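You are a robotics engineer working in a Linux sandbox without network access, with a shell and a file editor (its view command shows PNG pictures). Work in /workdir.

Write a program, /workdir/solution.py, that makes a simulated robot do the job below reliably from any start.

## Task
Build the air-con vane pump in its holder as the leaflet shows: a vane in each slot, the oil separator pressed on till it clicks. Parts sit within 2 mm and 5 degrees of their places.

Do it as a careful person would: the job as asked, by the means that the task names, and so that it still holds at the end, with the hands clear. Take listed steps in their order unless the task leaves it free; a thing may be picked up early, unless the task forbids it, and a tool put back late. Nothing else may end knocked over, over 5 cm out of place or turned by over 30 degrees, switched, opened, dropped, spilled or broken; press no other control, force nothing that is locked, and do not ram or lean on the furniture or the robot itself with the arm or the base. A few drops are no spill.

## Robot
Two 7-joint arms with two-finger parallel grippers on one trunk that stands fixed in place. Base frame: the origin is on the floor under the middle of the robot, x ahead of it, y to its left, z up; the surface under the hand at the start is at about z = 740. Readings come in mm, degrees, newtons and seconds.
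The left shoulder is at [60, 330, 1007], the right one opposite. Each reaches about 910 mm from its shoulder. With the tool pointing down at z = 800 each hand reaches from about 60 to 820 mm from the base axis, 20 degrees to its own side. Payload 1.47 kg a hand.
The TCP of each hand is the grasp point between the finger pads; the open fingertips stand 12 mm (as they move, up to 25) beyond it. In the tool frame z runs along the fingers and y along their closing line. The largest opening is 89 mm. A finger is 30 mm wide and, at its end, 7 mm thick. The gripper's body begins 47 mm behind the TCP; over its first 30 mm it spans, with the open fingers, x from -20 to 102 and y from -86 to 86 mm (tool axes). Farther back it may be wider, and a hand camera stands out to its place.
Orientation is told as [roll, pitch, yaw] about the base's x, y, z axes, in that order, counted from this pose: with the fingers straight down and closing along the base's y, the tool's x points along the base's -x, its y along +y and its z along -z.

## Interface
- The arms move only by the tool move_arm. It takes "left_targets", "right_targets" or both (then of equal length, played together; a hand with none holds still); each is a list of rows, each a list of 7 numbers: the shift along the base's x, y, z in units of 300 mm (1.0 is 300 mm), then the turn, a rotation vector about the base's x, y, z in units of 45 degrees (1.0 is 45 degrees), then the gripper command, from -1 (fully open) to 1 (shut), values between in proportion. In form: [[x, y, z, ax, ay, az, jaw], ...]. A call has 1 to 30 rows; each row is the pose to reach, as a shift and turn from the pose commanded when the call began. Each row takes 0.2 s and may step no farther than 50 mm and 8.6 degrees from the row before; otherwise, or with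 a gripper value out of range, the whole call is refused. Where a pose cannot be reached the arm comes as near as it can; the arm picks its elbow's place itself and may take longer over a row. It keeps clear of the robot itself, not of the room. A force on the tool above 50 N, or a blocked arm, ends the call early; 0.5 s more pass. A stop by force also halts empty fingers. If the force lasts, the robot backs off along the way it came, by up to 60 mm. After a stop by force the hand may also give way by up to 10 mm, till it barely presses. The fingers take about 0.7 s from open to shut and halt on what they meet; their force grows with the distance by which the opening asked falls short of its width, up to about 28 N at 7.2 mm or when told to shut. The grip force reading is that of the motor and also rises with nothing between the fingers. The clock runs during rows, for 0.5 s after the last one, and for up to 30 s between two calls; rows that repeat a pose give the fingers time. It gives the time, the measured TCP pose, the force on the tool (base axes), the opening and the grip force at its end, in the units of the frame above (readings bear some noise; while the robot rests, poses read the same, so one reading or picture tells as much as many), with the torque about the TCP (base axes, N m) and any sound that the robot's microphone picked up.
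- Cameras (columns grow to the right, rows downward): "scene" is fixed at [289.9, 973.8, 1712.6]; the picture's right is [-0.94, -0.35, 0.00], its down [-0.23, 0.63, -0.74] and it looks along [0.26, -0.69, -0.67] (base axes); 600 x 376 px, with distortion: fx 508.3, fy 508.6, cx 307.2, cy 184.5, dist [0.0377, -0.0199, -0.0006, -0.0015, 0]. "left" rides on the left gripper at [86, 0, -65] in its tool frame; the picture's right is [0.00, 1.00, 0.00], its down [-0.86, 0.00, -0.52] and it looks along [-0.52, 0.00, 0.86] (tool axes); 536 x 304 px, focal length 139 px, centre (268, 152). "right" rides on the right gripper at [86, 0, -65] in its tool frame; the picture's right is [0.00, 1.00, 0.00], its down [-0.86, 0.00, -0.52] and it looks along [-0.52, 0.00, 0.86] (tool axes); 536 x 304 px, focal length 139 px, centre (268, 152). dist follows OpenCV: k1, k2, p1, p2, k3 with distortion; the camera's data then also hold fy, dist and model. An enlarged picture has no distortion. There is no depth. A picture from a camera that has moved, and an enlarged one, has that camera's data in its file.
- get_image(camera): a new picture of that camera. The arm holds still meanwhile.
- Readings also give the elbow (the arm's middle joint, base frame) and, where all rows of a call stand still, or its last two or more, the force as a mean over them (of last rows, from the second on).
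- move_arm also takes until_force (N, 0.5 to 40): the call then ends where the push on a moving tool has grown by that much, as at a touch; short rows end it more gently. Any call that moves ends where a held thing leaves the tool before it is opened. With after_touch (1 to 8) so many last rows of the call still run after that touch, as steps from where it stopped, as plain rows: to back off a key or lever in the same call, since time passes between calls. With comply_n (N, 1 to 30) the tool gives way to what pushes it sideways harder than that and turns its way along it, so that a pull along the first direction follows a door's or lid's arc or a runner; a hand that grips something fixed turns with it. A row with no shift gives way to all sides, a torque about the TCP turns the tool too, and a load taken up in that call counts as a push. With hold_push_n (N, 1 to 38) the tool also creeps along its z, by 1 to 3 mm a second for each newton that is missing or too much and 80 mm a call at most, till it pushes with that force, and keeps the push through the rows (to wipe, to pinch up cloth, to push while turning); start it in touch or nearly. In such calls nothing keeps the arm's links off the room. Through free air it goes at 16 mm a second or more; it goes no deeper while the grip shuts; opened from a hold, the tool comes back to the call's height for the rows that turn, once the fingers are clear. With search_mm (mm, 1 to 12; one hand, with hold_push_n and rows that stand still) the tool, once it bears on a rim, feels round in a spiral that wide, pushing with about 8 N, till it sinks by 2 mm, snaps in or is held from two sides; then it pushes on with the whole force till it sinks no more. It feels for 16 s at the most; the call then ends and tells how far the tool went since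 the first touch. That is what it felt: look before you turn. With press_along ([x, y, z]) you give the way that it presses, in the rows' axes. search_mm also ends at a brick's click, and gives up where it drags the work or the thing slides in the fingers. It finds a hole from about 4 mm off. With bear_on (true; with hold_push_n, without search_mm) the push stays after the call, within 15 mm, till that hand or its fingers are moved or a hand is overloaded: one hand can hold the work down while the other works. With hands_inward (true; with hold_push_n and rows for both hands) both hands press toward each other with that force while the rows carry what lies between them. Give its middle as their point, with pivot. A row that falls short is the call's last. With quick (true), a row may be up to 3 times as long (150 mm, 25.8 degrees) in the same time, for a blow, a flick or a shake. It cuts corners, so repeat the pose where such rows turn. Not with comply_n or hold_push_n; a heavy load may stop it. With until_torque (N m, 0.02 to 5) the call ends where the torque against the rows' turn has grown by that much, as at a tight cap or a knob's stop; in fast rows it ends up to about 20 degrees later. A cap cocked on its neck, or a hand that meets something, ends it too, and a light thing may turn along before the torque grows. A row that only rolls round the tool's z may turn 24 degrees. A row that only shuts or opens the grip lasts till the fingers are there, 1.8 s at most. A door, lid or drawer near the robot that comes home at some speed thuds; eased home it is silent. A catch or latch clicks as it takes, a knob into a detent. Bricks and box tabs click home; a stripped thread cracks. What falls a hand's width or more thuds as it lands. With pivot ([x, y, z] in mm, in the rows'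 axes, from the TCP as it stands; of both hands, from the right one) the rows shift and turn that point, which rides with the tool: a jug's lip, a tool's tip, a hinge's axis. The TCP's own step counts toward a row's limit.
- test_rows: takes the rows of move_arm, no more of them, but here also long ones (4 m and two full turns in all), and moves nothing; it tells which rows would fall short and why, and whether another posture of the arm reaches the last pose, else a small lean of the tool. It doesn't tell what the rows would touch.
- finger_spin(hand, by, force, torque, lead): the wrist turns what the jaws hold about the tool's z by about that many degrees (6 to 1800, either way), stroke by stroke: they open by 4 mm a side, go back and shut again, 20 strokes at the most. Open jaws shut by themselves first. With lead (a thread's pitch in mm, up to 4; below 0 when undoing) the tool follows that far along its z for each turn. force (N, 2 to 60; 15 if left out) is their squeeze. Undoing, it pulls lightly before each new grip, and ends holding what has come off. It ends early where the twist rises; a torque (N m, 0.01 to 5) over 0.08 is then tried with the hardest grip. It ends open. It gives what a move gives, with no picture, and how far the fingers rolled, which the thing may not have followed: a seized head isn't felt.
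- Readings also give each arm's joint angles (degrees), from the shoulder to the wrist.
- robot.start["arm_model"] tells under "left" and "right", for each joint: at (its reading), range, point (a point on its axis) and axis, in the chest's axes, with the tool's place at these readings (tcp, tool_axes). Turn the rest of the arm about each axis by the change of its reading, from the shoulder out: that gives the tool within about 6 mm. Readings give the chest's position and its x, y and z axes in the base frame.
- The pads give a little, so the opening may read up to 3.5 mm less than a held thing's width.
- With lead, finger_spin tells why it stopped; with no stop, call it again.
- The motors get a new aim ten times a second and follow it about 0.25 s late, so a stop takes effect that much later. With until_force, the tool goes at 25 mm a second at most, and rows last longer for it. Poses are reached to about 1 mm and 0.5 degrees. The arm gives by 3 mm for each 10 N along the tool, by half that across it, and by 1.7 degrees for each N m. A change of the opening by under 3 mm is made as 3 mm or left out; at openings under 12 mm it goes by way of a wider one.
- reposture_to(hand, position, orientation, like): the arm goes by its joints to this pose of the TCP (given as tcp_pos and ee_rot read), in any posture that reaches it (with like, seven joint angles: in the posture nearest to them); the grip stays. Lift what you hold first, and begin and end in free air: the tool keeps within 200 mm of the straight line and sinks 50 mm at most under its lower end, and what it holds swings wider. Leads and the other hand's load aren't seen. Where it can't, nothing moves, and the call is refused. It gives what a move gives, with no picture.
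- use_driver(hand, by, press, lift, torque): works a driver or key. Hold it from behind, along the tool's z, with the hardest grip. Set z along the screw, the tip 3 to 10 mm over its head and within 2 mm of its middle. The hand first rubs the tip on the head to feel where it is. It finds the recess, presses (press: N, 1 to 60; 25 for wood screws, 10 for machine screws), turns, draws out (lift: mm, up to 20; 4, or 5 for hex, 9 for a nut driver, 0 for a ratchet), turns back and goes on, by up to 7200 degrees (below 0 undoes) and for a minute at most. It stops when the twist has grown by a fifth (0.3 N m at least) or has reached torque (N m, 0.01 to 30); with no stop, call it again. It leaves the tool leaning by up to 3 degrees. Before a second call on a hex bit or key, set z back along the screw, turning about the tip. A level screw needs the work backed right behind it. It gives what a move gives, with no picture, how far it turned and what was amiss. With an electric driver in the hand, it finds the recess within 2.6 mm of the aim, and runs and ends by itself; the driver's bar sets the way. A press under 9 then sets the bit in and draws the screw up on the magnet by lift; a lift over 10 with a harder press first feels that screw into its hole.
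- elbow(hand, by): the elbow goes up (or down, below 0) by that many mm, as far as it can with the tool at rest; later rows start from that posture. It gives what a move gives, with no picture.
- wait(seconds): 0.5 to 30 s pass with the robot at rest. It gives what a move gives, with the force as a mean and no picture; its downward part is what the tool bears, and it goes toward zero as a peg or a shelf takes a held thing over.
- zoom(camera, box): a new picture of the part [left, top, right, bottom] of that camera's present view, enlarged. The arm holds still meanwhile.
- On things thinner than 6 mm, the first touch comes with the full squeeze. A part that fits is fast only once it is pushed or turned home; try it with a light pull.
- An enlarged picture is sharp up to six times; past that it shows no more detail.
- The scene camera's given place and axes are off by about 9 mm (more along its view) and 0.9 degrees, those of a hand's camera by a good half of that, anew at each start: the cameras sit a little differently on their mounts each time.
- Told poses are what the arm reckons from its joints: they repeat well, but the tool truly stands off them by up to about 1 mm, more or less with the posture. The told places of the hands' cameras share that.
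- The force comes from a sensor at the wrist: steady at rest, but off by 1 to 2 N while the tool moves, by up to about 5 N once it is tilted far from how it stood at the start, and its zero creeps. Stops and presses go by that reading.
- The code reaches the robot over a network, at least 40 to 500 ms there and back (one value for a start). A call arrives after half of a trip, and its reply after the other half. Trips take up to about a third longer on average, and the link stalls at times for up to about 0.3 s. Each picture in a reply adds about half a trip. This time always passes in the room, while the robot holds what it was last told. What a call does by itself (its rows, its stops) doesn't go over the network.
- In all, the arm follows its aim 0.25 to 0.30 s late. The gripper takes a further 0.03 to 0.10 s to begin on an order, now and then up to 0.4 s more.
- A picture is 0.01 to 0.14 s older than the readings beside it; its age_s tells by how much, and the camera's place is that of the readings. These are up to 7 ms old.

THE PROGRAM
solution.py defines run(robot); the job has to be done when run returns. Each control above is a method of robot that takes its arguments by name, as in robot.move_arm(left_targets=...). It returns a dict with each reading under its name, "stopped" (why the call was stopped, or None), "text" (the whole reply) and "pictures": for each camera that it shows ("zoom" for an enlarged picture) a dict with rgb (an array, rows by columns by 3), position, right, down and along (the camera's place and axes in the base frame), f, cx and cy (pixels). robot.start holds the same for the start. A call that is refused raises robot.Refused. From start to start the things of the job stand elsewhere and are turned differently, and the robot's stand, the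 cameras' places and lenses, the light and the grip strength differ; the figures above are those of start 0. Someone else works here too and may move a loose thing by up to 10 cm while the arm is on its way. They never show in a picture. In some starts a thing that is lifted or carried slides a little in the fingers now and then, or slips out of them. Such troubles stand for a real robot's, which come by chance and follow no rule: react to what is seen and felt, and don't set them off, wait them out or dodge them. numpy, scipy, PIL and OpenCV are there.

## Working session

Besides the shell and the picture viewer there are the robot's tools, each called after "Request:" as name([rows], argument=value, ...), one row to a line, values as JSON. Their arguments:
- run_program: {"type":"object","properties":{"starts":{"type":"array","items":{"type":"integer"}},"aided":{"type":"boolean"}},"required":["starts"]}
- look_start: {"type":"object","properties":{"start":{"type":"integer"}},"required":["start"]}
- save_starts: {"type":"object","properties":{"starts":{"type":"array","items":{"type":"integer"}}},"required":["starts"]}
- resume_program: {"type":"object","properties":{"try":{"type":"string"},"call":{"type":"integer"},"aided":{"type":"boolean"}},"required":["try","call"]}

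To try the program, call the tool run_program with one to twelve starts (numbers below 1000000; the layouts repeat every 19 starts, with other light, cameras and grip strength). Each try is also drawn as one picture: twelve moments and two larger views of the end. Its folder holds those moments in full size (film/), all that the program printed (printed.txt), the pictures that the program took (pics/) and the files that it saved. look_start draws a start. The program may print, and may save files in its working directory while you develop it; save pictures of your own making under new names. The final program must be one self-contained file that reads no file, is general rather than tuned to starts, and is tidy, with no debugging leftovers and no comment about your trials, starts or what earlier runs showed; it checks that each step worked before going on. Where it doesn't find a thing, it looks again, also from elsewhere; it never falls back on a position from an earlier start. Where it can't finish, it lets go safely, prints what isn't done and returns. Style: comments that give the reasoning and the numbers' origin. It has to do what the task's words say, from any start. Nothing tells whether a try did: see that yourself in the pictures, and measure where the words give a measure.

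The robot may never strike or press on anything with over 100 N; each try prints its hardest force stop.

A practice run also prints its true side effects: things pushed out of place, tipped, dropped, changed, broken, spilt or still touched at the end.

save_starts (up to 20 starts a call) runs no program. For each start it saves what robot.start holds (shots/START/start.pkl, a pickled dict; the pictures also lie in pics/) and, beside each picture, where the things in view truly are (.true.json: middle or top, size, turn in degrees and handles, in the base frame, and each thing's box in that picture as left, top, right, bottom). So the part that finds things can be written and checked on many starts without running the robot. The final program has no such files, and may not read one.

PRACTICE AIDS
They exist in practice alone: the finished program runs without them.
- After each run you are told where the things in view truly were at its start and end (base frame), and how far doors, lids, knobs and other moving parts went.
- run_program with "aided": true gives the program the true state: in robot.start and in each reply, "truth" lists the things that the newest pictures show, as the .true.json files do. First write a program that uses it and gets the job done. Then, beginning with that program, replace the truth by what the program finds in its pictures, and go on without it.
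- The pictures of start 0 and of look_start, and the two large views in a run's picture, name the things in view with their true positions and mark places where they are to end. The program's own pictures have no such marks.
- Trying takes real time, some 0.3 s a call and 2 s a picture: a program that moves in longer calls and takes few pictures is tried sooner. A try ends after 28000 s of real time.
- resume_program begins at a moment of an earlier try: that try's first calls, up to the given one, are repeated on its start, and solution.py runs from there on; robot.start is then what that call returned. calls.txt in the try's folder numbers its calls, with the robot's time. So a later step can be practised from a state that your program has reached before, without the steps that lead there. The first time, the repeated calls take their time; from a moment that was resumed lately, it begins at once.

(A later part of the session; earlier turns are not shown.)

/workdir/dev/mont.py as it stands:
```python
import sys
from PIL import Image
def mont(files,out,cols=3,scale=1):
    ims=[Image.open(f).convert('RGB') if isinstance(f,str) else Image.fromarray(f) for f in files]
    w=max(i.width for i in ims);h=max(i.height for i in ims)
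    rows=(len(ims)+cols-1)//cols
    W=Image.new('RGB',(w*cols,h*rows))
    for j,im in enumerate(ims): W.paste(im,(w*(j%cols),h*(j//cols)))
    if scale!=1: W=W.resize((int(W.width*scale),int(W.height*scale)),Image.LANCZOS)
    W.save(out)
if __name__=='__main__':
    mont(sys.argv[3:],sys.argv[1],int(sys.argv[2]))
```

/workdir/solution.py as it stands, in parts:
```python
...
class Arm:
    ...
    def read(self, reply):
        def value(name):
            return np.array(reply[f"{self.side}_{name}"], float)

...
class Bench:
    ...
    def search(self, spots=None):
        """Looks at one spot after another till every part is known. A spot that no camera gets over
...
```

Request:
run_program(starts=[156,152,154,143,146,149])

```text
start 156: the program ran to its end; ended at 1687 s after 804 calls; force stops 0; side effects: none; picture: runs/034_start156/film.png
truly, at the start (base frame, mm): dowel pin middle [627.0, 205.0, 779.0], turned -90.0 degrees; dowel pin middle [682.0, 205.0, 779.0], turned -90.0 degrees; oval-bore cylinder middle [556.0, 34.0, 766.0], turned -137.0 degrees; slotted rotor middle [564.0, 267.0, 787.0], turned -141.0 degrees; sliding vane middle [647.0, -10.0, 770.0], turned -90.0 degrees; sliding vane middle [647.0, -48.0, 770.0], turned -90.0 degrees; sliding vane middle [647.0, -86.0, 770.0], turned -90.0 degrees; sliding vane middle [647.0, -124.0, 770.0], turned -90.0 degrees; sliding vane middle [647.0, -162.0, 770.0], turned -90.0 degrees; compressor rear plate middle [730.0, -77.0, 765.0], turned -66.0 degrees; oil separator middle [645.0, -212.0, 758.0], turned -56.0 degrees; compressor front head middle [697.0, 90.0, 776.0], turned -90.0 degrees
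truly, at the end (base frame, mm): dowel pin middle [735.0, 90.0, 816.0], turned -105.0 degrees; oval-bore cylinder middle [697.0, 90.0, 816.0], turned -91.0 degrees; slotted rotor middle [697.0, 90.0, 805.0], turned -165.0 degrees; sliding vane middle [713.0, 84.0, 816.0], turned -21.0 degrees; sliding vane middle [708.0, 104.0, 816.0], turned -129.0 degrees; sliding vane middle [688.0, 105.0, 816.0], turned -57.0 degrees; sliding vane middle [680.0, 85.0, 816.0], turned -165.0 degrees; sliding vane middle [696.0, 73.0, 816.0], turned 87.0 degrees; compressor rear plate middle [697.0, 90.0, 847.0], turned -91.0 degrees; oil separator middle [697.0, 90.0, 864.0], turned 24.0 degrees
The pump is built.

start 152: the program ran to its end; ended at 1336 s after 609 calls; force stops 0; side effects: vp rotor on the floor; picture: runs/034_start152/film.png
truly, at the start (base frame, mm): dowel pin middle [577.0, 205.0, 779.0], turned -90.0 degrees; dowel pin middle [632.0, 205.0, 779.0], turned -90.0 degrees; oval-bore cylinder middle [702.0, 347.0, 770.0], turned -40.0 degrees; slotted rotor middle [511.0, 214.0, 787.0], turned -9.0 degrees; sliding vane middle [597.0, -10.0, 770.0], turned -90.0 degrees; sliding vane middle [597.0, -48.0, 770.0], turned -90.0 degrees; sliding vane middle [597.0, -86.0, 770.0], turned -90.0 degrees; sliding vane middle [597.0, -124.0, 770.0], turned -90.0 degrees; sliding vane middle [597.0, -162.0, 770.0], turned -90.0 degrees; compressor rear plate middle [768.0, -51.0, 765.0], turned 105.0 degrees; oil separator middle [772.0, -159.0, 770.0], turned -172.0 degrees; compressor front head middle [647.0, 90.0, 776.0], turned -90.0 degrees; red work board middle [677.0, 90.0, 766.0], turned -90.0 degrees
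truly, at the end (base frame, mm): dowel pin middle [609.0, 91.0, 816.0], turned -104.0 degrees; dowel pin middle [685.0, 90.0, 816.0], turned -75.0 degrees; oval-bore cylinder middle [647.0, 90.0, 816.0], turned -91.0 degrees; slotted rotor middle [173.0, 116.0, 83.0], turned -102.0 degrees; sliding vane middle [597.0, -10.0, 770.0], turned -90.0 degrees; sliding vane middle [597.0, -48.0, 770.0], turned -90.0 degrees; compressor rear plate middle [768.0, -51.0, 765.0], turned 105.0 degrees; yellow patch lead middle [605.0, 840.0, 742.0]
Stopped: the rotor couldn't be fitted.
Not fitted: rotor, vane 1, vane 2, vane 3, vane 4, vane 5, rear plate, oil separator.

start 154: the program ran to its end; ended at 1835 s after 941 calls; force stops 0; side effects: none; picture: runs/034_start154/film.png
truly, at the start (base frame, mm): dowel pin middle [527.0, 205.0, 779.0], turned -90.0 degrees; dowel pin middle [582.0, 205.0, 779.0], turned -90.0 degrees; oval-bore cylinder middle [469.0, 128.0, 768.0], turned 27.0 degrees; slotted rotor middle [747.0, 177.0, 799.0], turned -129.0 degrees; sliding vane middle [547.0, -10.0, 770.0], turned -90.0 degrees; sliding vane middle [547.0, -48.0, 770.0], turned -90.0 degrees; sliding vane middle [547.0, -86.0, 770.0], turned -90.0 degrees; sliding vane middle [547.0, -124.0, 770.0], turned -90.0 degrees; sliding vane middle [547.0, -162.0, 770.0], turned -90.0 degrees; compressor rear plate middle [474.0, -192.0, 763.0], turned 173.0 degrees; oil separator middle [666.0, -201.0, 765.0], turned 28.0 degrees; compressor front head middle [597.0, 90.0, 776.0], turned -90.0 degrees; red work board middle [627.0, 90.0, 766.0], turned -90.0 degrees
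truly, at the end (base frame, mm): dowel pin middle [559.0, 90.0, 816.0], turned -105.0 degrees; dowel pin middle [635.0, 89.0, 816.0], turned -2.0 degrees; oval-bore cylinder middle [597.0, 89.0, 816.0], turned 90.0 degrees; slotted rotor middle [597.0, 90.0, 805.0], turned -163.0 degrees; sliding vane middle [614.0, 84.0, 816.0], turned -19.0 degrees; sliding vane middle [607.0, 103.0, 816.0], turned -127.0 degrees; sliding vane middle [587.0, 104.0, 816.0], turned -54.0 degrees; sliding vane middle [580.0, 85.0, 816.0], turned -163.0 degrees; sliding vane middle [596.0, 73.0, 816.0], turned -92.0 degrees; compressor rear plate middle [597.0, 90.0, 847.0], turned -90.0 degrees; oil separator middle [597.0, 90.0, 864.0], turned 39.0 degrees; yellow patch lead middle [556.0, 840.0, 742.0]
The pump is built.

start 143: the program ran to its end; ended at 2289 s after 1052 calls; force stops 0; side effects: none; picture: runs/034_start143/film.png
truly, at the start (base frame, mm): dowel pin middle [577.0, 155.0, 779.0], turned -90.0 degrees; dowel pin middle [632.0, 155.0, 779.0], turned -90.0 degrees; oval-bore cylinder middle [563.0, 290.0, 770.0], turned 121.0 degrees; slotted rotor middle [667.0, -112.0, 799.0], turned -18.0 degrees; sliding vane middle [597.0, -60.0, 770.0], turned -90.0 degrees; sliding vane middle [597.0, -98.0, 770.0], turned -90.0 degrees; sliding vane middle [597.0, -136.0, 770.0], turned -90.0 degrees; sliding vane middle [597.0, -174.0, 770.0], turned -90.0 degrees; sliding vane middle [597.0, -212.0, 770.0], turned -90.0 degrees; compressor rear plate middle [773.0, -129.0, 765.0], turned 76.0 degrees; oil separator middle [742.0, -228.0, 770.0], turned -132.0 degrees; compressor front head middle [647.0, 40.0, 776.0], turned -90.0 degrees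; red work board middle [677.0, 40.0, 766.0], turned -90.0 degrees
truly, at the end (base frame, mm): dowel pin middle [685.0, 39.0, 816.0], turned -94.0 degrees; oval-bore cylinder middle [647.0, 40.0, 816.0], turned 89.0 degrees; slotted rotor middle [647.0, 40.0, 805.0], turned -19.0 degrees; sliding vane middle [658.0, 55.0, 816.0], turned -127.0 degrees; sliding vane middle [637.0, 54.0, 816.0], turned 125.0 degrees; sliding vane middle [630.0, 35.0, 816.0], turned 17.0 degrees; sliding vane middle [646.0, 23.0, 816.0], turned -91.0 degrees; sliding vane middle [663.0, 34.0, 816.0], turned -19.0 degrees; compressor rear plate middle [647.0, 40.0, 847.0], turned 89.0 degrees; oil separator middle [647.0, 40.0, 864.0], turned -102.0 degrees; yellow patch lead middle [606.0, 790.0, 742.0]
The pump is built.

start 146: the program ran to its end; ended at 1760 s after 897 calls; force stops 0; side effects: none; picture: runs/034_start146/film.png
truly, at the start (base frame, mm): dowel pin middle [527.0, 205.0, 779.0], turned -90.0 degrees; dowel pin middle [582.0, 205.0, 779.0], turned -90.0 degrees; oval-bore cylinder middle [459.0, 308.0, 767.0], turned 160.0 degrees; slotted rotor middle [687.0, 137.0, 799.0], turned 75.0 degrees; sliding vane middle [547.0, -10.0, 770.0], turned -90.0 degrees; sliding vane middle [547.0, -48.0, 770.0], turned -90.0 degrees; sliding vane middle [547.0, -86.0, 770.0], turned -90.0 degrees; sliding vane middle [547.0, -124.0, 770.0], turned -90.0 degrees; sliding vane middle [547.0, -162.0, 770.0], turned -90.0 degrees; compressor rear plate middle [633.0, -141.0, 765.0], turned -97.0 degrees; oil separator middle [400.0, -103.0, 758.0], turned -58.0 degrees; compressor front head middle [597.0, 90.0, 776.0], turned -90.0 degrees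; red work board middle [627.0, 90.0, 766.0], turned -90.0 degrees
truly, at the end (base frame, mm): dowel pin middle [558.0, 90.0, 816.0], turned -105.0 degrees; dowel pin middle [634.0, 89.0, 816.0], turned -56.0 degrees; oval-bore cylinder middle [596.0, 89.0, 816.0], turned 90.0 degrees; slotted rotor middle [596.0, 89.0, 805.0], turned 53.0 degrees; compressor rear plate middle [596.0, 90.0, 847.0], turned -90.0 degrees; oil separator middle [596.0, 90.0, 864.0], turned -111.0 degrees; yellow patch lead middle [555.0, 840.0, 742.0]
The pump is built.

start 149: the program ran to its end; ended at 1860 s after 837 calls; force stops 0; side effects: none; picture: runs/034_start149/film.png
truly, at the start (base frame, mm): dowel pin middle [527.0, 205.0, 779.0], turned -90.0 degrees; dowel pin middle [582.0, 205.0, 779.0], turned -90.0 degrees; oval-bore cylinder middle [497.0, 341.0, 770.0], turned -151.0 degrees; slotted rotor middle [494.0, -12.0, 799.0], turned 91.0 degrees; sliding vane middle [547.0, -10.0, 770.0], turned -90.0 degrees; sliding vane middle [547.0, -48.0, 770.0], turned -90.0 degrees; sliding vane middle [547.0, -86.0, 770.0], turned -90.0 degrees; sliding vane middle [547.0, -124.0, 770.0], turned -90.0 degrees; sliding vane middle [547.0, -162.0, 770.0], turned -90.0 degrees; compressor rear plate middle [465.0, -181.0, 763.0], turned 14.0 degrees; oil separator middle [654.0, -41.0, 770.0], turned 170.0 degrees; compressor front head middle [597.0, 90.0, 776.0], turned -90.0 degrees; red work board middle [627.0, 90.0, 766.0], turned -90.0 degrees
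truly, at the end (base frame, mm): dowel pin middle [635.0, 90.0, 816.0], turned -77.0 degrees; oval-bore cylinder middle [597.0, 91.0, 816.0], turned 90.0 degrees; slotted rotor middle [597.0, 91.0, 805.0], turned 125.0 degrees; sliding vane middle [607.0, 104.0, 816.0], turned -127.0 degrees; sliding vane middle [580.0, 85.0, 816.0], turned 16.0 degrees; sliding vane middle [597.0, 73.0, 816.0], turned -91.0 degrees; sliding vane middle [613.0, 85.0, 816.0], turned -19.0 degrees; compressor rear plate middle [597.0, 91.0, 847.0], turned -90.0 degrees; oil separator middle [597.0, 91.0, 864.0], turned 167.0 degrees; yellow patch lead middle [555.0, 840.0, 742.0]
The pump is built.
```

```bash
cd /workdir && for s in 156 152 154 143 146 149; do echo "=== $s"; grep -E "DROP|TROUBLE|drag|on it|Traceback|end;" runs/034_start$s/log.txt | cut -c1-170; done
```

```text
=== 156
[347s c172 v39] DROP dowel pin 2 55.42 [-61.37  74.73  61.07]
[351s c175 v39] TROUBLE the dowel pin 2 has slipped out of the fingers
[806s c432 v71] DROP vane 3 -1.58 [ -51.61 -174.95   67.72]
[810s c435 v71] TROUBLE the vane 3 has slipped out of the fingers
[996s c506 v81] DROP vane 4 -5.38 [ -50.88 -214.22   63.44]
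[1000s c509 v81] TROUBLE the vane 4 has slipped out of the fingers
[1160s c573 v91] DROP vane 5 98.48 [ -33.94 -174.29   69.17]
[1164s c576 v91] TROUBLE the vane 5 has slipped out of the fingers
[1449s c680 v111] DROP rear plate 71.51 [ 18.76 -99.94  74.44]
[1453s c683 v111] TROUBLE the rear plate has slipped out of the fingers
[1572s c744 v121] DROP oil separator -73.68 [ -52.26 -302.22    2.63]
[1577s c747 v121] TROUBLE the oil separator has slipped out of the fingers
[1687s c804 v128] end; cpu 953.94 elbow min y -401.90
=== 152
[289s c171 v36] DROP dowel pin 2 -18.61 [-71.03 114.79  43.35]
[292s c174 v36] TROUBLE the dowel pin 2 has slipped out of the fingers
[487s c277 v50] TROUBLE the cylinder has slipped out of the fingers
[541s c302 v54] DROP cylinder 55.06 [ 44.58 216.26  63.45]
[545s c305 v54] TROUBLE the cylinder has slipped out of the fingers
[700s c404 v67] TROUBLE the rotor has slipped out of the fingers
[936s c473 v88] TROUBLE the rotor isn't to be seen
[1012s c493 v93] TROUBLE the rotor isn't where it was
[1142s c552 v109] TROUBLE the rotor isn't to be seen
[1302s c608 v125] Traceback (most recent call last): |   File "solution.py", line 2406, in run |     job.build() |     ~~~~~~~~~^^ |   File "solution.py", line 2388, in b
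[1336s c609 v125] end; cpu 1218.62 elbow min y -376.00
=== 154
[211s c94 v29] DROP dowel pin 1 8.89 [-11.71 105.36  62.09]
[214s c97 v29] TROUBLE the dowel pin 1 has slipped out of the fingers
[728s c410 v67] DROP vane 2 48.36 [ -36.83 -107.01   69.52]
[732s c413 v67] TROUBLE the vane 2 has slipped out of the fingers
[958s c503 v84] DROP vane 3 102.87 [ -33.51 -100.26   68.42]
[962s c506 v84] TROUBLE the vane 3 has slipped out of the fingers
[1256s c625 v103] DROP vane 4 -39.61 [ -48.72 -214.54  -10.79]
[1260s c628 v103] TROUBLE the vane 4 has slipped out of the fingers
[1491s c741 v120] TROUBLE the rear plate isn't where it was
[1533s c766 v124] DROP rear plate -68.10 [-188.59 -280.13   -0.24]
[1536s c769 v124] TROUBLE the rear plate has slipped out of the fingers
[1635s c829 v134] DROP oil separator 59.74 [  60.31 -247.49   85.64]
[1639s c832 v134] TROUBLE the oil separator has slipped out of the fingers
[1673s c845 v138] TROUBLE the oil separator has moved
[1706s c861 v140] TROUBLE the oil separator has slipped out of the fingers
[1835s c941 v149] end; cpu 1016.42 elbow min y -360.90
=== 143
[202s c95 v30] TROUBLE the dowel pin 1 has slipped out of the fingers
[514s c232 v52] DROP dowel pin 2 4.85 [-67.03 101.97  61.77]
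[518s c235 v52] TROUBLE the dowel pin 2 has slipped out of the fingers
[771s c354 v69] TROUBLE the cylinder isn't where it was
[828s c380 v73] DROP cylinder -13.73 [-56.11 193.64  47.46]
[831s c383 v73] TROUBLE the cylinder has slipped out of the fingers
[1047s c518 v90] DROP vane 1 -60.91 [ -50.29 -100.8     7.16]
[1050s c521 v90] TROUBLE the vane 1 has slipped out of the fingers
[1225s c589 v100] DROP vane 2 73.74 [-35.66 -78.08  68.27]
[1228s c592 v100] TROUBLE the vane 2 has slipped out of the fingers
[1367s c635 v112] drag left 2.00 [  8.34 -47.27   0.  ]
[1408s c640 v112] on it [ 0.07 -0.98  0.09  0.2   0.35 -0.31]
[1412s c641 v112] dragged [  8.77 -47.38  -0.01   0.24   0.21  -0.21] [-0.3  1.7  4. ]
[1415s c644 v112] TROUBLE no hand can take the vane 2 as it lies
[1600s c726 v122] DROP vane 3 66.43 [ -39.49 -128.94   69.04]
[1603s c729 v122] TROUBLE the vane 3 has slipped out of the fingers
[1723s c766 v134] drag right 0.00 [  4.17 -23.64   0.  ]
[1761s c770 v134] on it [0.03 0.13 0.22 0.13 0.18 0.2 ]
[1763s c771 v134] dragged [  5.53 -22.47   0.02   0.21   0.06   0.3 ] [-0.3  1.1  3.8]
[1766s c774 v134] TROUBLE no hand can take the vane 3 as it lies
[1865s c810 v140] TROUBLE the vane 3 has shifted in the fingers
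[2149s c960 v158] DROP rear plate -56.06 [ 124.88 -168.72   12.61]
[2153s c963 v158] TROUBLE the rear plate has slipped out of the fingers
[2289s c1052 v171] end; cpu 1323.88 elbow min y -390.10
=== 146
[226s c105 v32] DROP dowel pin 1 34.69 [-10.02 105.46  61.83]
[230s c108 v32] TROUBLE the dowel pin 1 has slipped out of the fingers
[584s c306 v55] DROP cylinder 109.37 [-69.47 121.37  73.84]
[588s c309 v55] TROUBLE the cylinder has slipped out of the fingers
[746s c411 v68] DROP rotor 45.82 [59.74 30.5  61.53]
[749s c414 v68] TROUBLE the rotor has slipped out of the fingers
[985s c505 v84] DROP vane 1 -32.18 [ -50.18 -100.47   35.24]
[988s c508 v84] TROUBLE the vane 1 has slipped out of the fingers
[1292s c658 v105] DROP vane 4 -51.39 [ -50.53 -214.44   16.74]
[1296s c661 v105] TROUBLE the vane 4 has slipped out of the fingers
[1468s c735 v116] DROP vane 5 -2.40 [ -51.75 -252.08   64.53]
[1471s c738 v116] TROUBLE the vane 5 has slipped out of the fingers
[1760s c897 v138] end; cpu 1117.52 elbow min y -361.00
=== 149
[229s c100 v30] DROP dowel pin 1 67.58 [10.53 57.21 61.72]
[233s c103 v30] TROUBLE the dowel pin 1 has slipped out of the fingers
[743s c344 v66] DROP rotor 10.04 [-97.2  -93.05  61.72]
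[747s c347 v66] TROUBLE the rotor has slipped out of the fingers
[849s c398 v74] DROP vane 1 -39.87 [-50.72 -98.6   28.02]
[853s c401 v74] TROUBLE the vane 1 has slipped out of the fingers
[1220s c561 v94] DROP vane 4 65.54 [ -41.02 -173.46   67.52]
[1224s c564 v94] TROUBLE the vane 4 has slipped out of the fingers
[1465s c651 v111] DROP vane 5 50.39 [ -43.99 -224.85   68.74]
[1469s c654 v111] TROUBLE the vane 5 has slipped out of the fingers
[1667s c738 v125] DROP rear plate -13.51 [-134.66 -270.31   65.05]
[1672s c741 v125] TROUBLE the rear plate has slipped out of the fingers
[1860s c837 v138] end; cpu 1047.90 elbow min y -348.90
```

View /workdir/runs/034_start152/film.png

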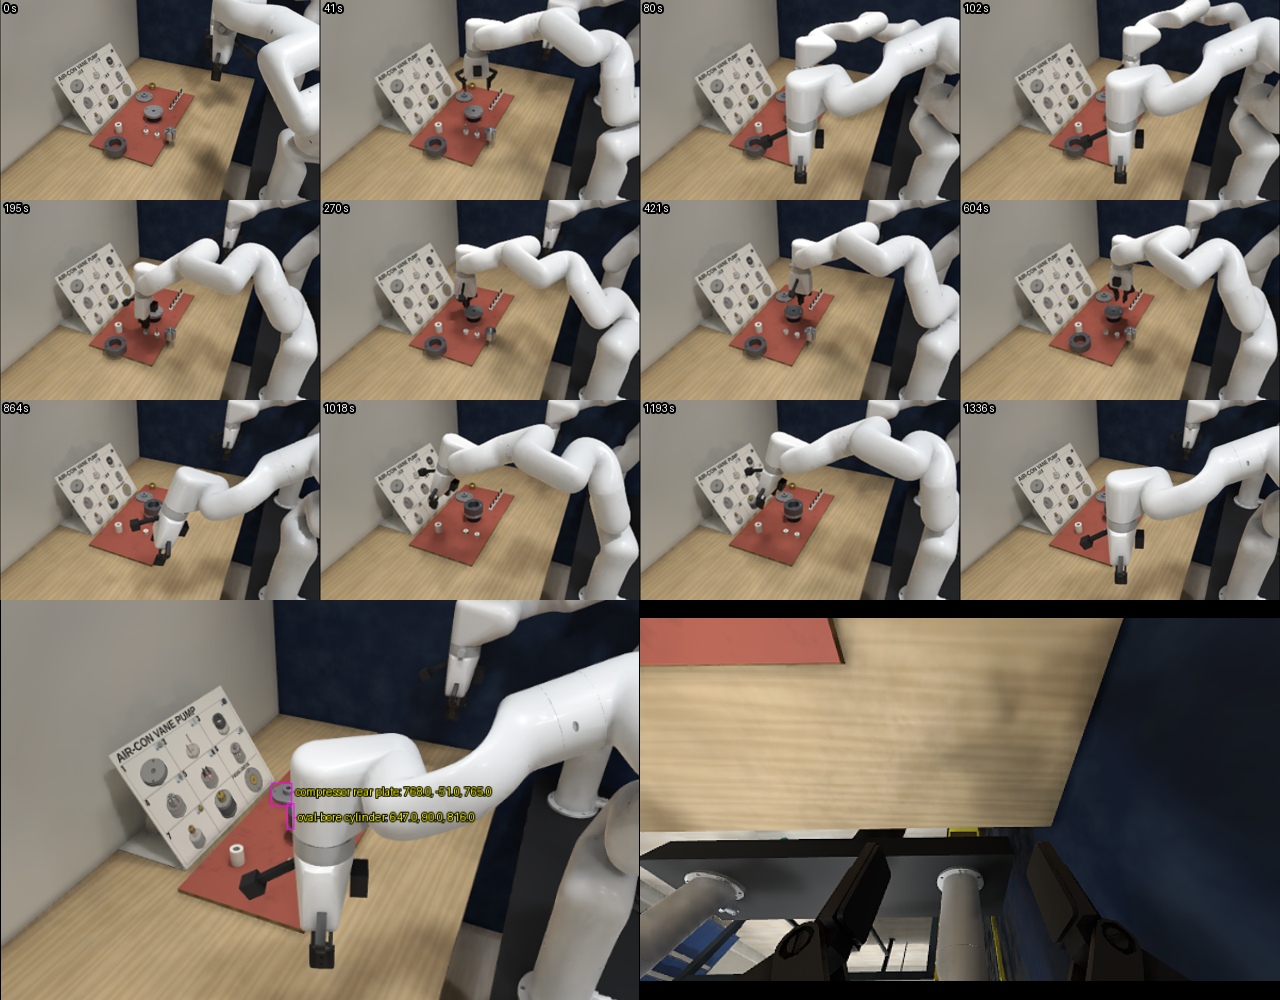

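```bash
cd /workdir && awk -F'[][s ]' '$2>=640 && $2<=800' runs/034_start152/log.txt | cut -c1-260 | head -50; sed -n 398,410p runs/034_start152/calls.txt | cut -c1-200; grep -E "^(39[5-9]|40[0-6]) " runs/034_start152/joints.txt
```

```text
[642s c365 v62] measure cylinder [696.23 319.4  751.76] [-0.   -0.   49.17] 0.85
[652s c371 v62] gripped cylinder 21.60 21.45 [-1.1 -0.4  1. ]
[654s c372 v62] lifted 21.60 [ 0.1 -0.7 -4.4] [ 0.02 -0.11  0.  ]
[659s c376 v63] in hand [-0.28 -0.14 -0.33  0.02 -0.18 -0.62] 0.75 21.60 [ 0.2 -0.7 -4.2]
[659s c376 v63] free [-0.24  0.02 -0.53 -0.17 -0.4  -0.55] 0.78
[661s c378 v64] pump [0.28 0.04 0.01 0.   0.   0.08] 0.74
[669s c383 v64] down [ 0.83  0.31  0.    0.03  0.18 -0.04] [-0.8  0.3  0.7] [-0.03  0.14 -0.02] short 0.00
[675s c388 v65] pump [ 0.2   0.24 -0.02  0.    0.   -0.14] 0.68
[675s c388 v65] inspect cylinder [-0.   -0.09 -0.21 -0.06 -0.08 -0.11] 0.81
[680s c391 v66] measure rotor [510.6  213.8  740.15] [ 0.    0.   62.56] 0.74
[680s c391 v66] plan rotor left [  0.     0.   104.16] 0.00 0 14
[687s c394 v67] measure rotor [510.81 213.9  740.18] [-0.    0.   62.56] 0.84
[697s c402 v67] gripped rotor 14.00 14 [ 0.2 -0.6 -0.2]
[699s c403 v67] lifted 14.00 [-0.1 -0.6 -5.5] [ 0.09 -0.02  0.01]
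[700s c404 v67]    # move_arm heard: thud stopped in row 4 (left hand): the held thing left the tool; the commanded pose is now the measured one
[700s c404 v67] TROUBLE the rotor has slipped out of the fingers
[704s c406 v67]    # move_arm heard: thud, thud
[746s c433 v75] ends 0.30 0.24
[746s c433 v75] ends 0.35 0.39
[746s c433 v75] ends 0.16 0.58
[746s c433 v75] ends 0.59 0.00
[746s c433 v75] ends 0.35 0.27
[746s c433 v75] ends 0.00 0.22
[746s c433 v75] ends 0.00 0.47
[746s c433 v75] patch 1 [944.55 312.8  780.  ] 1 (0.27 [947.86 302.88 765.07] 90.00 ['rotor'])
[782s c445 v78] ends 0.40 0.42
[782s c445 v78] ends 0.53 0.14
[782s c445 v78] ends 0.63 0.12
[782s c445 v78] ends 0.86 0.12
[782s c445 v78] ends 0.82 0.16
[782s c445 v78] ends 0.94 0.00
[782s c445 v78] ends 0.94 0.00
[782s c445 v78] ends 0.40 0.12
[782s c445 v78] ends 0.94 0.00
[782s c445 v78] ends 0.94 0.00
[782s c445 v78] ends 0.40 0.12
[782s c445 v78] patch 1 [508.31 175.65 780.  ] 1 (0.11 [532.35 195.03 798.94] 165.68 ['rotor'])
398 693.4 s move_arm
399 694.2 s move_arm
400 695.0 s move_arm
401 696.0 s move_arm
402 697.0 s wait
403 698.7 s move_arm
404 700.3 s move_arm
405 701.5 s move_arm
406 704.0 s move_arm
407 705.4 s move_arm
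408 706.5 s wait
409 706.6 s zoom
410 709.8 s move_arm
395 move_arm [512, 214, 899] [4, 4, 11, 124, -1, 52, 18] [130, 315, 1296] [400, -329, 961] [-19, -27, 18, 142, 9, 63, -7] [-17, -286, 1291]
396 move_arm [511, 214, 870] [4, 6, 11, 126, -2, 47, 19] [144, 314, 1292] [400, -330, 961] [-19, -27, 18, 142, 9, 63, -7] [-17, -286, 1291]
397 move_arm [511, 215, 845] [4, 9, 10, 128, -3, 43, 19] [157, 313, 1288] [400, -329, 961] [-19, -27, 18, 142, 9, 63, -7] [-17, -286, 1291]
398 move_arm [510, 213, 845] [4, 9, 10, 128, -2, 44, 19] [158, 313, 1288] [400, -329, 961] [-19, -27, 18, 142, 9, 63, -7] [-17, -286, 1291]
399 move_arm [511, 214, 844] [4, 10, 10, 128, -2, 43, 19] [158, 313, 1287] [400, -329, 961] [-19, -27, 18, 142, 9, 63, -7] [-17, -286, 1291]
400 move_arm [511, 214, 845] [4, 10, 10, 127, -2, 44, 18] [158, 313, 1287] [400, -329, 961] [-19, -27, 18, 142, 9, 63, -7] [-17, -286, 1291]
401 move_arm [511, 214, 845] [4, 9, 10, 128, -3, 43, 19] [157, 313, 1288] [400, -329, 961] [-19, -27, 18, 142, 9, 63, -7] [-17, -286, 1291]
402 wait [511, 214, 845] [4, 9, 10, 128, -3, 43, 19] [157, 313, 1288] [400, -329, 961] [-19, -27, 18, 142, 9, 63, -7] [-17, -286, 1291]
403 move_arm [511, 214, 864] [4, 7, 11, 127, -2, 46, 18] [146, 314, 1292] [400, -329, 961] [-19, -27, 18, 142, 9, 63, -7] [-16, -286, 1291]
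404 move_arm [511, 214, 966] [4, -1, 10, 118, 0, 62, 16] [106, 317, 1301] [400, -329, 961] [-19, -27, 18, 142, 9, 63, -7] [-17, -286, 1291]
405 move_arm [510, 214, 996] [4, -2, 10, 115, 1, 67, 16] [100, 318, 1302] [400, -329, 961] [-19, -27, 18, 142, 9, 63, -7] [-17, -286, 1291]
406 move_arm [436, 238, 965] [7, -28, 6, 150, 5, 41, -6] [-34, 336, 1289] [400, -329, 961] [-19, -27, 18, 142, 9, 63, -7] [-16, -286, 1291]
```

```bash
cd /workdir && cp -r src src_v8 && cat > dev/final.py <<'EOF'
"""Concatenates src/ into solution.py without the development notes, and lists unused names."""
import ast, glob, sys, re, collections
text = ''.join(open(f).read() for f in sorted(glob.glob('/workdir/src/*.py')))
tree = ast.parse(text); lines = text.split('\n'); drop = set()
for node in ast.walk(tree):
    if isinstance(node, ast.Expr) and isinstance(node.value, ast.Call) and getattr(node.value.func, 'id', '') == 'note':
        drop |= set(range(node.lineno, node.end_lineno + 1))
    if isinstance(node, ast.FunctionDef) and node.name == 'note':
        drop |= set(range(node.lineno, node.end_lineno + 3))
text = '\n'.join(l for k, l in enumerate(lines, 1) if k not in drop)
tree = ast.parse(text)
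assert not re.search(r'\bnote\b', text)
out = sys.argv[1] if len(sys.argv) > 1 else '/workdir/solution.py'
open(out, 'w').write(text)
loads = collections.Counter(n.id for n in ast.walk(tree) if isinstance(n, ast.Name) and isinstance(n.ctx, ast.Load))
attrs = collections.Counter(n.attr for n in ast.walk(tree) if isinstance(n, ast.Attribute) and isinstance(n.ctx, ast.Load))
for node in tree.body:
    names = []
    if isinstance(node, (ast.FunctionDef, ast.ClassDef)): names = [node.name]
    if isinstance(node, ast.Assign): names = [n.id for t in node.targets for n in ast.walk(t) if isinstance(n, ast.Name)]
    if isinstance(node, (ast.Import, ast.ImportFrom)): names = [a.asname or a.name for a in node.names]
    for n in names:
        if not loads[n] and n != 'run': print('unused global', n)
    if isinstance(node, ast.ClassDef):
        for m in node.body:
            if isinstance(m, ast.FunctionDef) and not m.name.startswith('__') and not attrs[m.name]: print('unused method', node.name, m.name)
for n in {n.attr for n in ast.walk(tree) if isinstance(n, ast.Attribute) and isinstance(n.ctx, ast.Store)}:
    if not attrs[n]: print('unused attribute', n)
for fn in ast.walk(tree):
    if isinstance(fn, ast.FunctionDef):
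        used = {n.id for n in ast.walk(fn) if isinstance(n, ast.Name) and isinstance(n.ctx, ast.Load)}
        made = {n.id for n in ast.walk(fn) if isinstance(n, ast.Name) and isinstance(n.ctx, ast.Store)}
        made |= {a.arg for a in fn.args.args} | {h.name for h in ast.walk(fn) if isinstance(h, ast.ExceptHandler) and h.name}
        for n in made - used - {'_', 'self'}: print('unused local', fn.name, n)
        # defaults that no caller overrides
print(len(text.split('\n')), 'lines; over 120:', sum(len(l) > 120 for l in text.split('\n')), 'longest', max(map(len, text.split('\n'))))
EOF
python3 dev/final.py dev/clean.py; grep -h " mount " runs/0{25,32,33,34}_*/log.txt | sed -E 's/.*\] (-?[0-9.]+) ([0-9.]+) \[[^]]*\]$/\2/' | sort -n | sed -n '1,3p;$p'; grep -h " pump \[" runs/0{25,32,33,34}_*/log.txt | awk '{print $NF}' | sort -n | head -12 | tr '\n' ' '; awk 'length>120 {print FILENAME": "FNR": "length}' dev/clean.py | wc -l
```

```text
unused global WOOD
unused attribute torque
unused local calibrate fit
unused local search trouble
2376 lines; over 120: 16 longest 133
0.77
0.77
0.77
0.91
0.42 0.44 0.46 0.46 0.47 0.47 0.49 0.50 0.50 0.50 0.50 0.50 16
```

```bash
cd /workdir && awk 'length>120 {print FNR": "$0}' dev/clean.py; cat dev/ed.py
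```

```text
183:         self.hull = np.vstack([solid.edges(200)[:, :3] if isinstance(solid, Round) else solid.corners() for solid in solids])
865:                 self.read(self.robot.reposture_to(hand=self.side, position=place, orientation=angles, like=joints.tolist()))
1065:     part.pose = refine(views, [part], [2, 2, 0.3, 0, 0, 3] if is_flat else [2, 2, 0.7 if guessed else 2, 2, 2, 2], others)[0]
1235:         families += [((0.3 + (shape is ROTOR)) * abs(place - shape.middle[2]), apply(part.pose, place * UP), across, width, line)
1239:         families += [(70, part.middle() + aside * level, axes[:, 2], 2 * shape.middle[2], line) for aside in (0, 12, -12)]
1335:         options = [(cost + self.strain(arm, tool, part.pose)[0] + 0.01 * length(tool[:3, 3] - arm.shoulder), arm, tool, *rest)
1374:         leans = [(0, 0, 0)] + [sign * size * axis for size in (2, 14, 28, 42) for sign in (1, -1) for axis in np.eye(3)[:2]]
1376:             top = first_hits([solid], part.middle() + part.pose[:3, :3] @ [aside, 0, share * part.shape.middle[2]] + 40 * UP, -UP)
1394:                     if (arm.strain(shifted(tool, shift)) < np.inf and free(tool, [shift + 50 * UP, shift + 25 * UP, *stages])
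1462:             cost += abs(tilt) + 0.03 * abs(turn - arm.joints[6] - 180) + 3 * arm.parked + 0.2 * length(top - arm.shoulder)
1495:         return [thing for thing in (self.head, *self.parts, *self.fixtures) if thing.pose is not None and thing is not but]
1717:         untried = (self.table.distance(ground - 5 * UP) < 0) & ~ndimage.binary_dilation(wide.outline([self.leaflet]), iterations=8)
1833:                 cost = 90 * abs(away @ holder.tool[:3, 0]) + 0.2 * lean + 0.05 * abs(arm.wrist_turn(tool) - arm.wrist_turn(arm.tool))
1898:         return beside < 3 and over < (GUIDED if part.shape in PRESSABLE else PROUD)[part.shape] and tilt_of(part.pose) < 6
2052:             options.append((arm.strain(tool) + 0.5 * max(100 - free, 0) + 0.03 * length(spot - [500, 50 * arm.sign, spot[2]])
2103:         plan = self.planner(part).for_held(arm, inverse(arm.grasp), arm.width, self.goals(part), arm.joints[6] + 180, 0.2)[1]
def sub(f,a,b,n=1):
    f='/workdir/'+f; s=open(f).read(); assert a in s,(f,a); open(f,'w').write(s.replace(a,b,n))
def between(f,a,b,new):
    f='/workdir/'+f; s=open(f).read(); i=s.index(a); j=s.index(b,i) if b else len(s); open(f,'w').write(s[:i]+new+s[j:])
A,B,C,D,P,F,G=['src/'+n+'.py' for n in 'a_geometry b_vision c_arm d_find e_plan f_bench g_job'.split()]
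```

```bash
cd /workdir && grep -H " pump \[" runs/0{1,2,3}*/log.txt | awk '{print $NF, $1}' | sort -n | head -14; ls runs | cut -c1-3 | uniq -c | tail -22 | tr '\n' ' '; grep -h "torque" src/*.py
```

```text
0.09 runs/030_start138/log.txt:[974s
0.10 runs/030_start138/log.txt:[1187s
0.11 runs/030_start138/log.txt:[1102s
0.11 runs/030_start138/log.txt:[1138s
0.12 runs/030_start138/log.txt:[1266s
0.13 runs/030_start138/log.txt:[1006s
0.13 runs/030_start138/log.txt:[1055s
0.13 runs/030_start138/log.txt:[1155s
0.13 runs/030_start138/log.txt:[853s
0.13 runs/030_start138/log.txt:[891s
0.13 runs/030_start138/log.txt:[940s
0.13 runs/030_start138/log.txt:[991s
0.14 runs/030_start138/log.txt:[924s
0.15 runs/030_start138/log.txt:[1072s
      6 012       1 013       3 014       4 015       5 016       5 017       6 018       6 019      12 020       6 021       8 022       1 023       1 024      12 025       8 026       8 027       8 029      10 030       9 031       8 032       8 033       6 034         self.force, self.torque = value("force"), value("wrist_torque")
        note("lifted", arm.gap, arm.force, arm.torque)
                note("down", difference(arm.tool, tool), arm.force, arm.torque, "short", short)
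```

```bash
cd /workdir && grep -H " pump \[" runs/0{1,2,3}*/log.txt | awk '$NF<0.42 {split($1,a,":"); print a[1]}' | uniq -c; grep -E "DROP|TROUBLE| pump " runs/030_start138/log.txt | cut -c1-150 | sed -n 1,45p
```

```text
      1 runs/015_start70/log.txt
      1 runs/017_start69/log.txt
      1 runs/017_start70/log.txt
      1 runs/018_start77/log.txt
      8 runs/018_start80/log.txt
      1 runs/021_start83/log.txt
      1 runs/027_start98/log.txt
      2 runs/030_start129/log.txt
     22 runs/030_start138/log.txt
      1 runs/031_start143/log.txt
[207s c104 v32] pump [-0.79  0.61  0.03  0.    0.    0.08] 0.86
[225s c115 v33] pump [-0.19  0.1  -0.07  0.    0.    0.33] 0.81
[256s c136 v34] pump [ 0.08  0.28 -0.12  0.    0.   -0.  ] 0.82
[272s c148 v35] pump [ 0.68 -0.04 -0.06  0.    0.    0.3 ] 0.81
[318s c180 v38] pump [-0.51  0.02  0.17  0.    0.    0.36] 0.65
[329s c190 v39] pump [ 0.08 -0.26  0.04  0.    0.   -0.24] 0.69
[354s c208 v40] pump [-0.4   0.15  0.01  0.    0.    0.07] 0.71
[369s c220 v41] pump [ 0.86  0.17  0.02  0.    0.   -0.78] 0.74
[407s c246 v43] DROP cylinder 0.23 [ 88.53 175.58  61.32]
[409s c248 v43] TROUBLE the cylinder has slipped out of the fingers
[434s c259 v46] pump [-0.69 -0.23  0.    0.    0.   -0.09] 0.80
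[448s c269 v47] pump [ 0.36 -0.37  0.07  0.    0.    0.83] 0.83
[465s c282 v48] pump [ 0.6  -0.43  0.15  0.    0.    0.08] 0.78
[481s c294 v49] pump [-0.04  0.55 -0.02  0.    0.    0.16] 0.80
[497s c306 v50] TROUBLE no hand can take the cylinder as it lies
[508s c311 v51] pump [-0.11  0.62 -0.15  0.    0.   -0.2 ] 0.82
[524s c323 v52] pump [ 0.31 -0.43  0.08  0.    0.   -0.12] 0.75
[541s c336 v53] pump [0.01 0.17 0.04 0.   0.   0.28] 0.76
[556s c348 v54] pump [-0.55  0.08  0.03  0.    0.   -0.18] 0.85
[573s c360 v55] TROUBLE no hand can take the cylinder as it lies
[583s c365 v56] pump [ 0.11 -0.26 -0.04  0.    0.   -0.53] 0.66
[600s c377 v57] pump [ 0.1  -0.39  0.    0.    0.    0.86] 0.87
[616s c390 v58] pump [-0.68 -0.2  -0.01  0.    0.    0.01] 0.74
[632s c402 v59] pump [-0.03  0.75 -0.05  0.    0.    0.19] 0.79
[648s c414 v60] TROUBLE no hand can take the cylinder as it lies
[659s c419 v61] pump [ 0.08  0.09 -0.17  0.    0.   -0.6 ] 0.81
[674s c429 v62] pump [ 0.59  0.23  0.11  0.    0.   -0.25] 0.77
[688s c439 v63] pump [ 0.14 -0.31  0.08  0.    0.    0.28] 0.78
[705s c451 v64] pump [-0.7   0.22 -0.    0.    0.    0.12] 0.79
[720s c463 v65] TROUBLE no hand can take the cylinder as it lies
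[732s c468 v66] pump [-0.38 -0.3  -0.16  0.    0.    0.03] 0.74
[748s c480 v67] pump [ 0.69  0.33  0.08  0.    0.   -0.09] 0.65
[764s c493 v68] pump [ 0.15 -0.25  0.11  0.    0.    0.6 ] 0.76
[780s c505 v69] pump [-0.43 -0.11  0.14  0.    0.   -0.41] 0.72
[793s c515 v70] TROUBLE no hand can take the cylinder as it lies
[806s c520 v71] pump [ 0.33  0.08  0.12  0.    0.   -0.49] 0.76
[822s c532 v72] pump [-1.73 -0.78 -0.    0.    0.   -1.13] 0.40
[838s c545 v73] pump [-2.46  0.16 -0.03  0.    0.    0.46] 0.43
[853s c555 v74] pump [ 0.47 -0.49 -0.01  0.    0.    0.04] 0.13
[870s c567 v75] TROUBLE no hand can take the cylinder as it lies
[891s c576 v76] pump [ 1.27  0.15 -0.02  0.    0.   -0.15] 0.13
[908s c588 v77] pump [ 1.55 -0.29  0.01  0.    0.   -0.31] 0.15
[924s c601 v78] pump [ 1.92 -0.53  0.05  0.    0.   -0.03] 0.14
[940s c613 v79] pump [ 0.69  0.37 -0.01  0.    0.   -0.02] 0.13
[962s c626 v80] TROUBLE no hand can take the cylinder as it lies
```

```bash
cd /workdir && cat dev/raw.py; sed -n 1,30p dev/t134.py; python3 dev/raw.py 030_start138:71,72,73,74,75,76; grep -H " pump \[" runs/0{15,17,18,21,27,30,31}*/log.txt | awk '$NF<0.42' | grep -v start138 | cut -c1-130
```

```text
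exec(open('/workdir/dev/off.py').read())
ims=[]
for a in sys.argv[1:]:
    r,i=a.split(':'); L=pickle.load(open(glob.glob(f'/workdir/runs/{r}*')[0]+'/log.pkl','rb'))
    for k in i.split(','):
        im=L[int(k)]['pic']['rgb'].copy(); cv2.putText(im,r[-2:]+':'+k,(4,16),0,.55,(255,255,0),2); ims.append(im)
mont(ims,'/workdir/dev/a.png',3,1)
exec(open('/workdir/dev/lost.py').read().split("if __name__")[0])
ims=[]
def st(run,idx,p,shape,ki=None,lean=True):
    L,site,room=load(run);vs=[view(L,i) for i in idx];things=known(L,ki or idx[0],0)
    part=Thing('',shape);p=np.array(p,float)
    ang=angle_between(*[p-v.camera()[:3,3] for v in vs[:2]]) if len(vs)>1 else 0
    best=(0,None)
    for leaning in (False,True)[:1+lean]:
        t0=time.time();m,f=recognise(vs,p,part,things,room,leaning)
        if f is not None:
            t=Thing('',shape,f);print(run,idx,round(ang),leaning,round(m,2),t.middle(),round(tilt_of(f)),[round(likeness(v,t,things,room[0]),2) for v in vs],f'{time.time()-t0:.0f}s')
        best=max(best,(m,f),key=lambda e:e[0])
    for v in vs: ims.append(draw(v,[Thing('',shape,best[1])] if best[1] is not None else [],1,things))
if __name__=='__main__':
    st('032_start152',(173,175,158),(597,-159,770),VANE);st('032_start152',(167,160,158),(597,-162,766),VANE)
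    st('032_start154',(39,40),(582,205,779),PIN)
    st('032_start152',(167,158),(600,-156,765),VANE)
    st('032_start152',(160,161),(597,-86,770),VANE)
    mont(ims,'/workdir/dev/a.png',4,0.8)
runs/015_start70/log.txt:[614s c400 v70] pump [ 0.45 -0.03  0.02  0.    0.    0.08] 0.40
runs/017_start69/log.txt:[245s c159 v33] pump [ 0.48 -0.41  0.02  0.    0.   -0.37] 0.33
runs/017_start70/log.txt:[874s c621 v95] pump [0.52 2.07 0.02 0.   0.   0.08] 0.26
runs/018_start77/log.txt:[280s c181 v36] pump [ 0.79 -0.25  0.04  0.    0.   -0.01] 0.27
runs/018_start80/log.txt:[719s c512 v72] pump [ 0.45  0.01 -0.    0.    0.    0.  ] 0.33
runs/018_start80/log.txt:[756s c536 v73] pump [ 0.04 -0.12  0.    0.    0.    0.  ] 0.33
runs/018_start80/log.txt:[790s c559 v74] pump [0.01 0.02 0.   0.   0.   0.07] 0.33
runs/018_start80/log.txt:[826s c582 v75] pump [-0.13  0.01 -0.    0.    0.   -0.01] 0.36
runs/018_start80/log.txt:[862s c606 v76] pump [ 0.02 -0.28 -0.    0.    0.   -0.01] 0.34
runs/018_start80/log.txt:[896s c629 v77] pump [0.17 0.25 0.01 0.   0.   0.1 ] 0.32
runs/018_start80/log.txt:[930s c652 v78] pump [ 0.14 -0.14 -0.01  0.    0.    0.01] 0.34
runs/018_start80/log.txt:[964s c675 v79] pump [-1.13 -0.93 -0.    0.    0.    0.04] 0.41
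runs/021_start83/log.txt:[2103s c1191 v220] pump [ 0.46  0.36 -0.01  0.    0.    0.23] 0.34
runs/027_start98/log.txt:[1625s c903 v146] pump [ 1.07  1.79 -0.    0.    0.   -0.32] 0.40
runs/030_start129/log.txt:[647s c281 v55] pump [-1.23  0.87 -0.04  0.    0.   -1.63] 0.36
runs/030_start129/log.txt:[664s c293 v56] pump [ 0.5  -0.38  0.02  0.    0.    0.9 ] 0.41
runs/031_start143/log.txt:[1998s c1117 v177] pump [-1.05  1.14 -0.    0.    0.   -0.27] 0.40
```

View /workdir/dev/a.png

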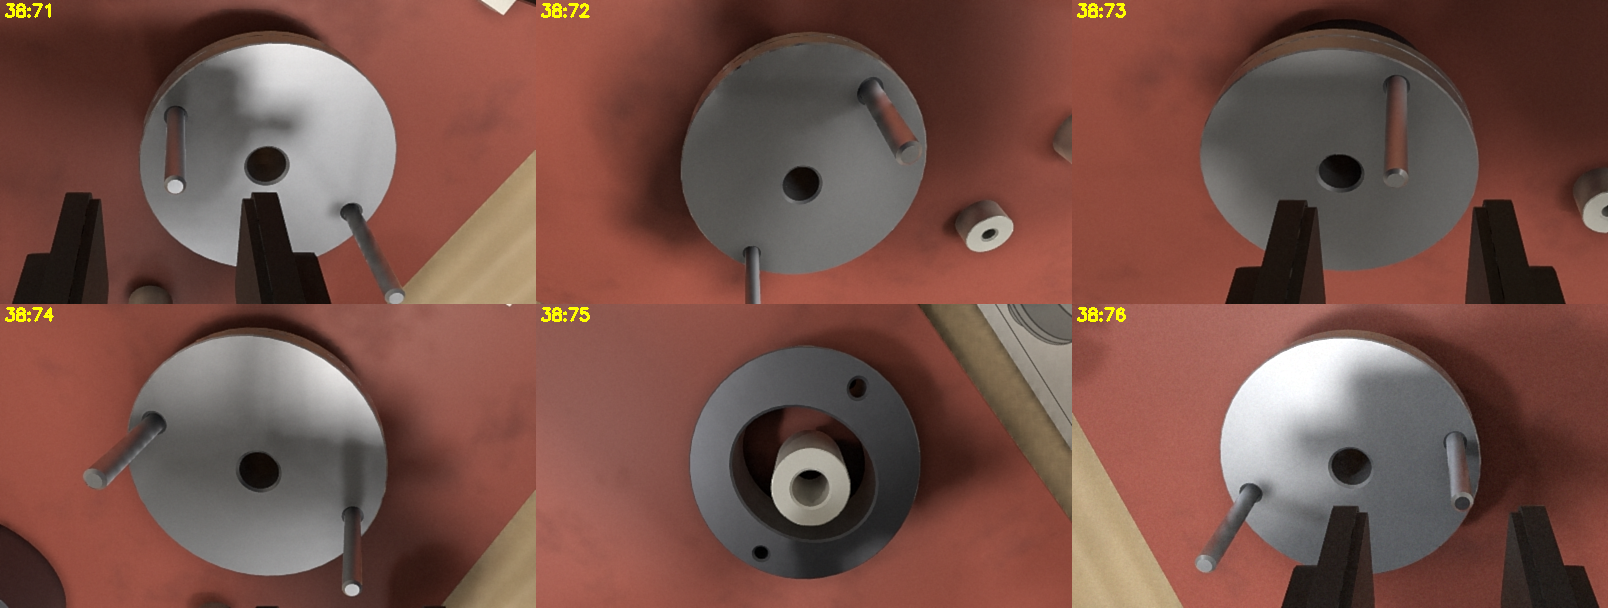

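```bash
cd /workdir && cat dev/off.py | head -40; sed -n 1,25p dev/lost.py; awk -F'[][s ]' '$2>=793 && $2<=856' runs/030_start138/log.txt | cut -c1-200
```

```text
"""offline helpers"""
import glob,json,pickle,sys,numpy as np,cv2
sys.path.insert(0,'/workdir/dev')
from mont import mont
np.set_printoptions(precision=2,suppress=True,linewidth=200)
src=''.join(open(f).read() for f in sorted(glob.glob('/workdir/src/*.py')))
open('/tmp/sol.py','w').write(src)
exec(compile(src,'/tmp/sol.py','exec'))
class FA: pass
def mkview(e,mount=None):
    a=FA();a.gap=e['gap'];a.tool=e['tool'] if 'tool' in e else pose(e['p'],e['R']);a.mount=mount if mount is not None else e.get('mount',NOMINAL_MOUNT);a.side=e['side']
    return View(e['pic'],a)
def truth(start):
    T={}
    for f in glob.glob(f'/workdir/shots/{start%19}/pics/*.true.json'):
        for t in json.load(open(f))['things']: T[t['name']]=t
    return T
HEADS={1:(697,90),4:(697,90)}
def head_of(start):
    T=truth(start)
    if 'compressor front head' in T: return np.array(T['compressor front head']['centre'][:2])
    return np.array(HEADS[start%19],float)
def draw(view,things,k=2,others=(),img=None):
    im=cv2.resize(view.rgb if img is None else img,None,fx=k,fy=k,interpolation=cv2.INTER_CUBIC)
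    for t in things:
        e=visible_edges(view,t,[o for o in [*things,*others] if o is not t])
        for p in view.project(apply(t.pose,e[:,:3])):
            cv2.circle(im,tuple(np.round((p+.5)*k*16-8).astype(int)),12,(0,255,0),-1,cv2.LINE_AA,4)
    return im
"""offline: wide views of searches with the things known then"""
exec(open('/workdir/dev/off.py').read())
import re,time
def load(run):
    d=glob.glob(f'/workdir/runs/{run}*')[0];L=pickle.load(open(d+'/log.pkl','rb'));txt=open(d+'/log.txt').read()
    head=np.array(re.findall(r'\[(.*?)\]',re.findall(r'mount right.*',txt)[0])[2].split(),float)
    yaw=float(re.search(r'row \[.*?\] (\S+)',txt)[1])
    site=pose(head,rot([0,0,yaw]))
    room=[Thing(n,s,site) for n,s in (('leaflet',LEAFLET),('board',BOARD),('table',TABLE))]
    return L,site,room
def view(L,i):
    v=mkview(L[i]);v.arm.cast=L[i]['cast'];return v
def known(L,i,k=-1):
    return [Thing(n,globals()[n],p) for n,p in L[i]['fits'][k]['others']]
def wides(L,a,b): return [i for i in range(a,b+1) if abs(L[i]['pic']['f']-209)<2]
CASES={'021_start97':(30,202,PIN,(596,176,779)),'021_start88':(31,103,PIN,(595.5,126.3,779)),
       '021_start83':(116,203,VANE,(574,-276,770)),'021_start96':(103,198,VANE,(682,6,770)),'021_start98':(78,110,VANE,(623,39,836))}
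def specks(v,size=11,k=0.14):
    tone=(v.tone*40).astype(np.uint8)
    c=np.abs(v.tone-cv2.medianBlur(np.clip((v.tone-3)*90,0,255).astype(np.uint8),size)/90-3).max(axis=2)
    return c
if __name__=='__main__':
    ims=[]
    for run,(a,b,shape,p) in CASES.items():
        L,site,room=load(run);things=known(L,a,1)
[793s c515 v70] measure cylinder [752.5  143.95 751.89] [-0.    0.   14.84] 0.96
[793s c515 v70] TROUBLE no hand can take the cylinder as it lies
[806s c520 v71] pump [ 0.33  0.08  0.12  0.    0.   -0.49] 0.76
[814s c526 v71] squeezed 6.10 [0.5 0.3 0.5] [-0.39 -0.69 -0.34 -0.   -0.   -0.24]
[822s c532 v72] pump [-1.73 -0.78 -0.    0.    0.   -1.13] 0.40
[830s c538 v72] squeezed 6.10 [0.3 0.3 0.2] [-0.16 -0.36  0.49 -0.08 -0.05 -0.15]
[838s c545 v73] pump [-2.46  0.16 -0.03  0.    0.    0.46] 0.43
[845s c549 v73] squeezed 6.10 [-0.6  0.9  0.4] [ 0.19 -0.21  0.65  0.03  0.36 -0.08]
[853s c555 v74] pump [ 0.47 -0.49 -0.01  0.    0.    0.04] 0.13
```

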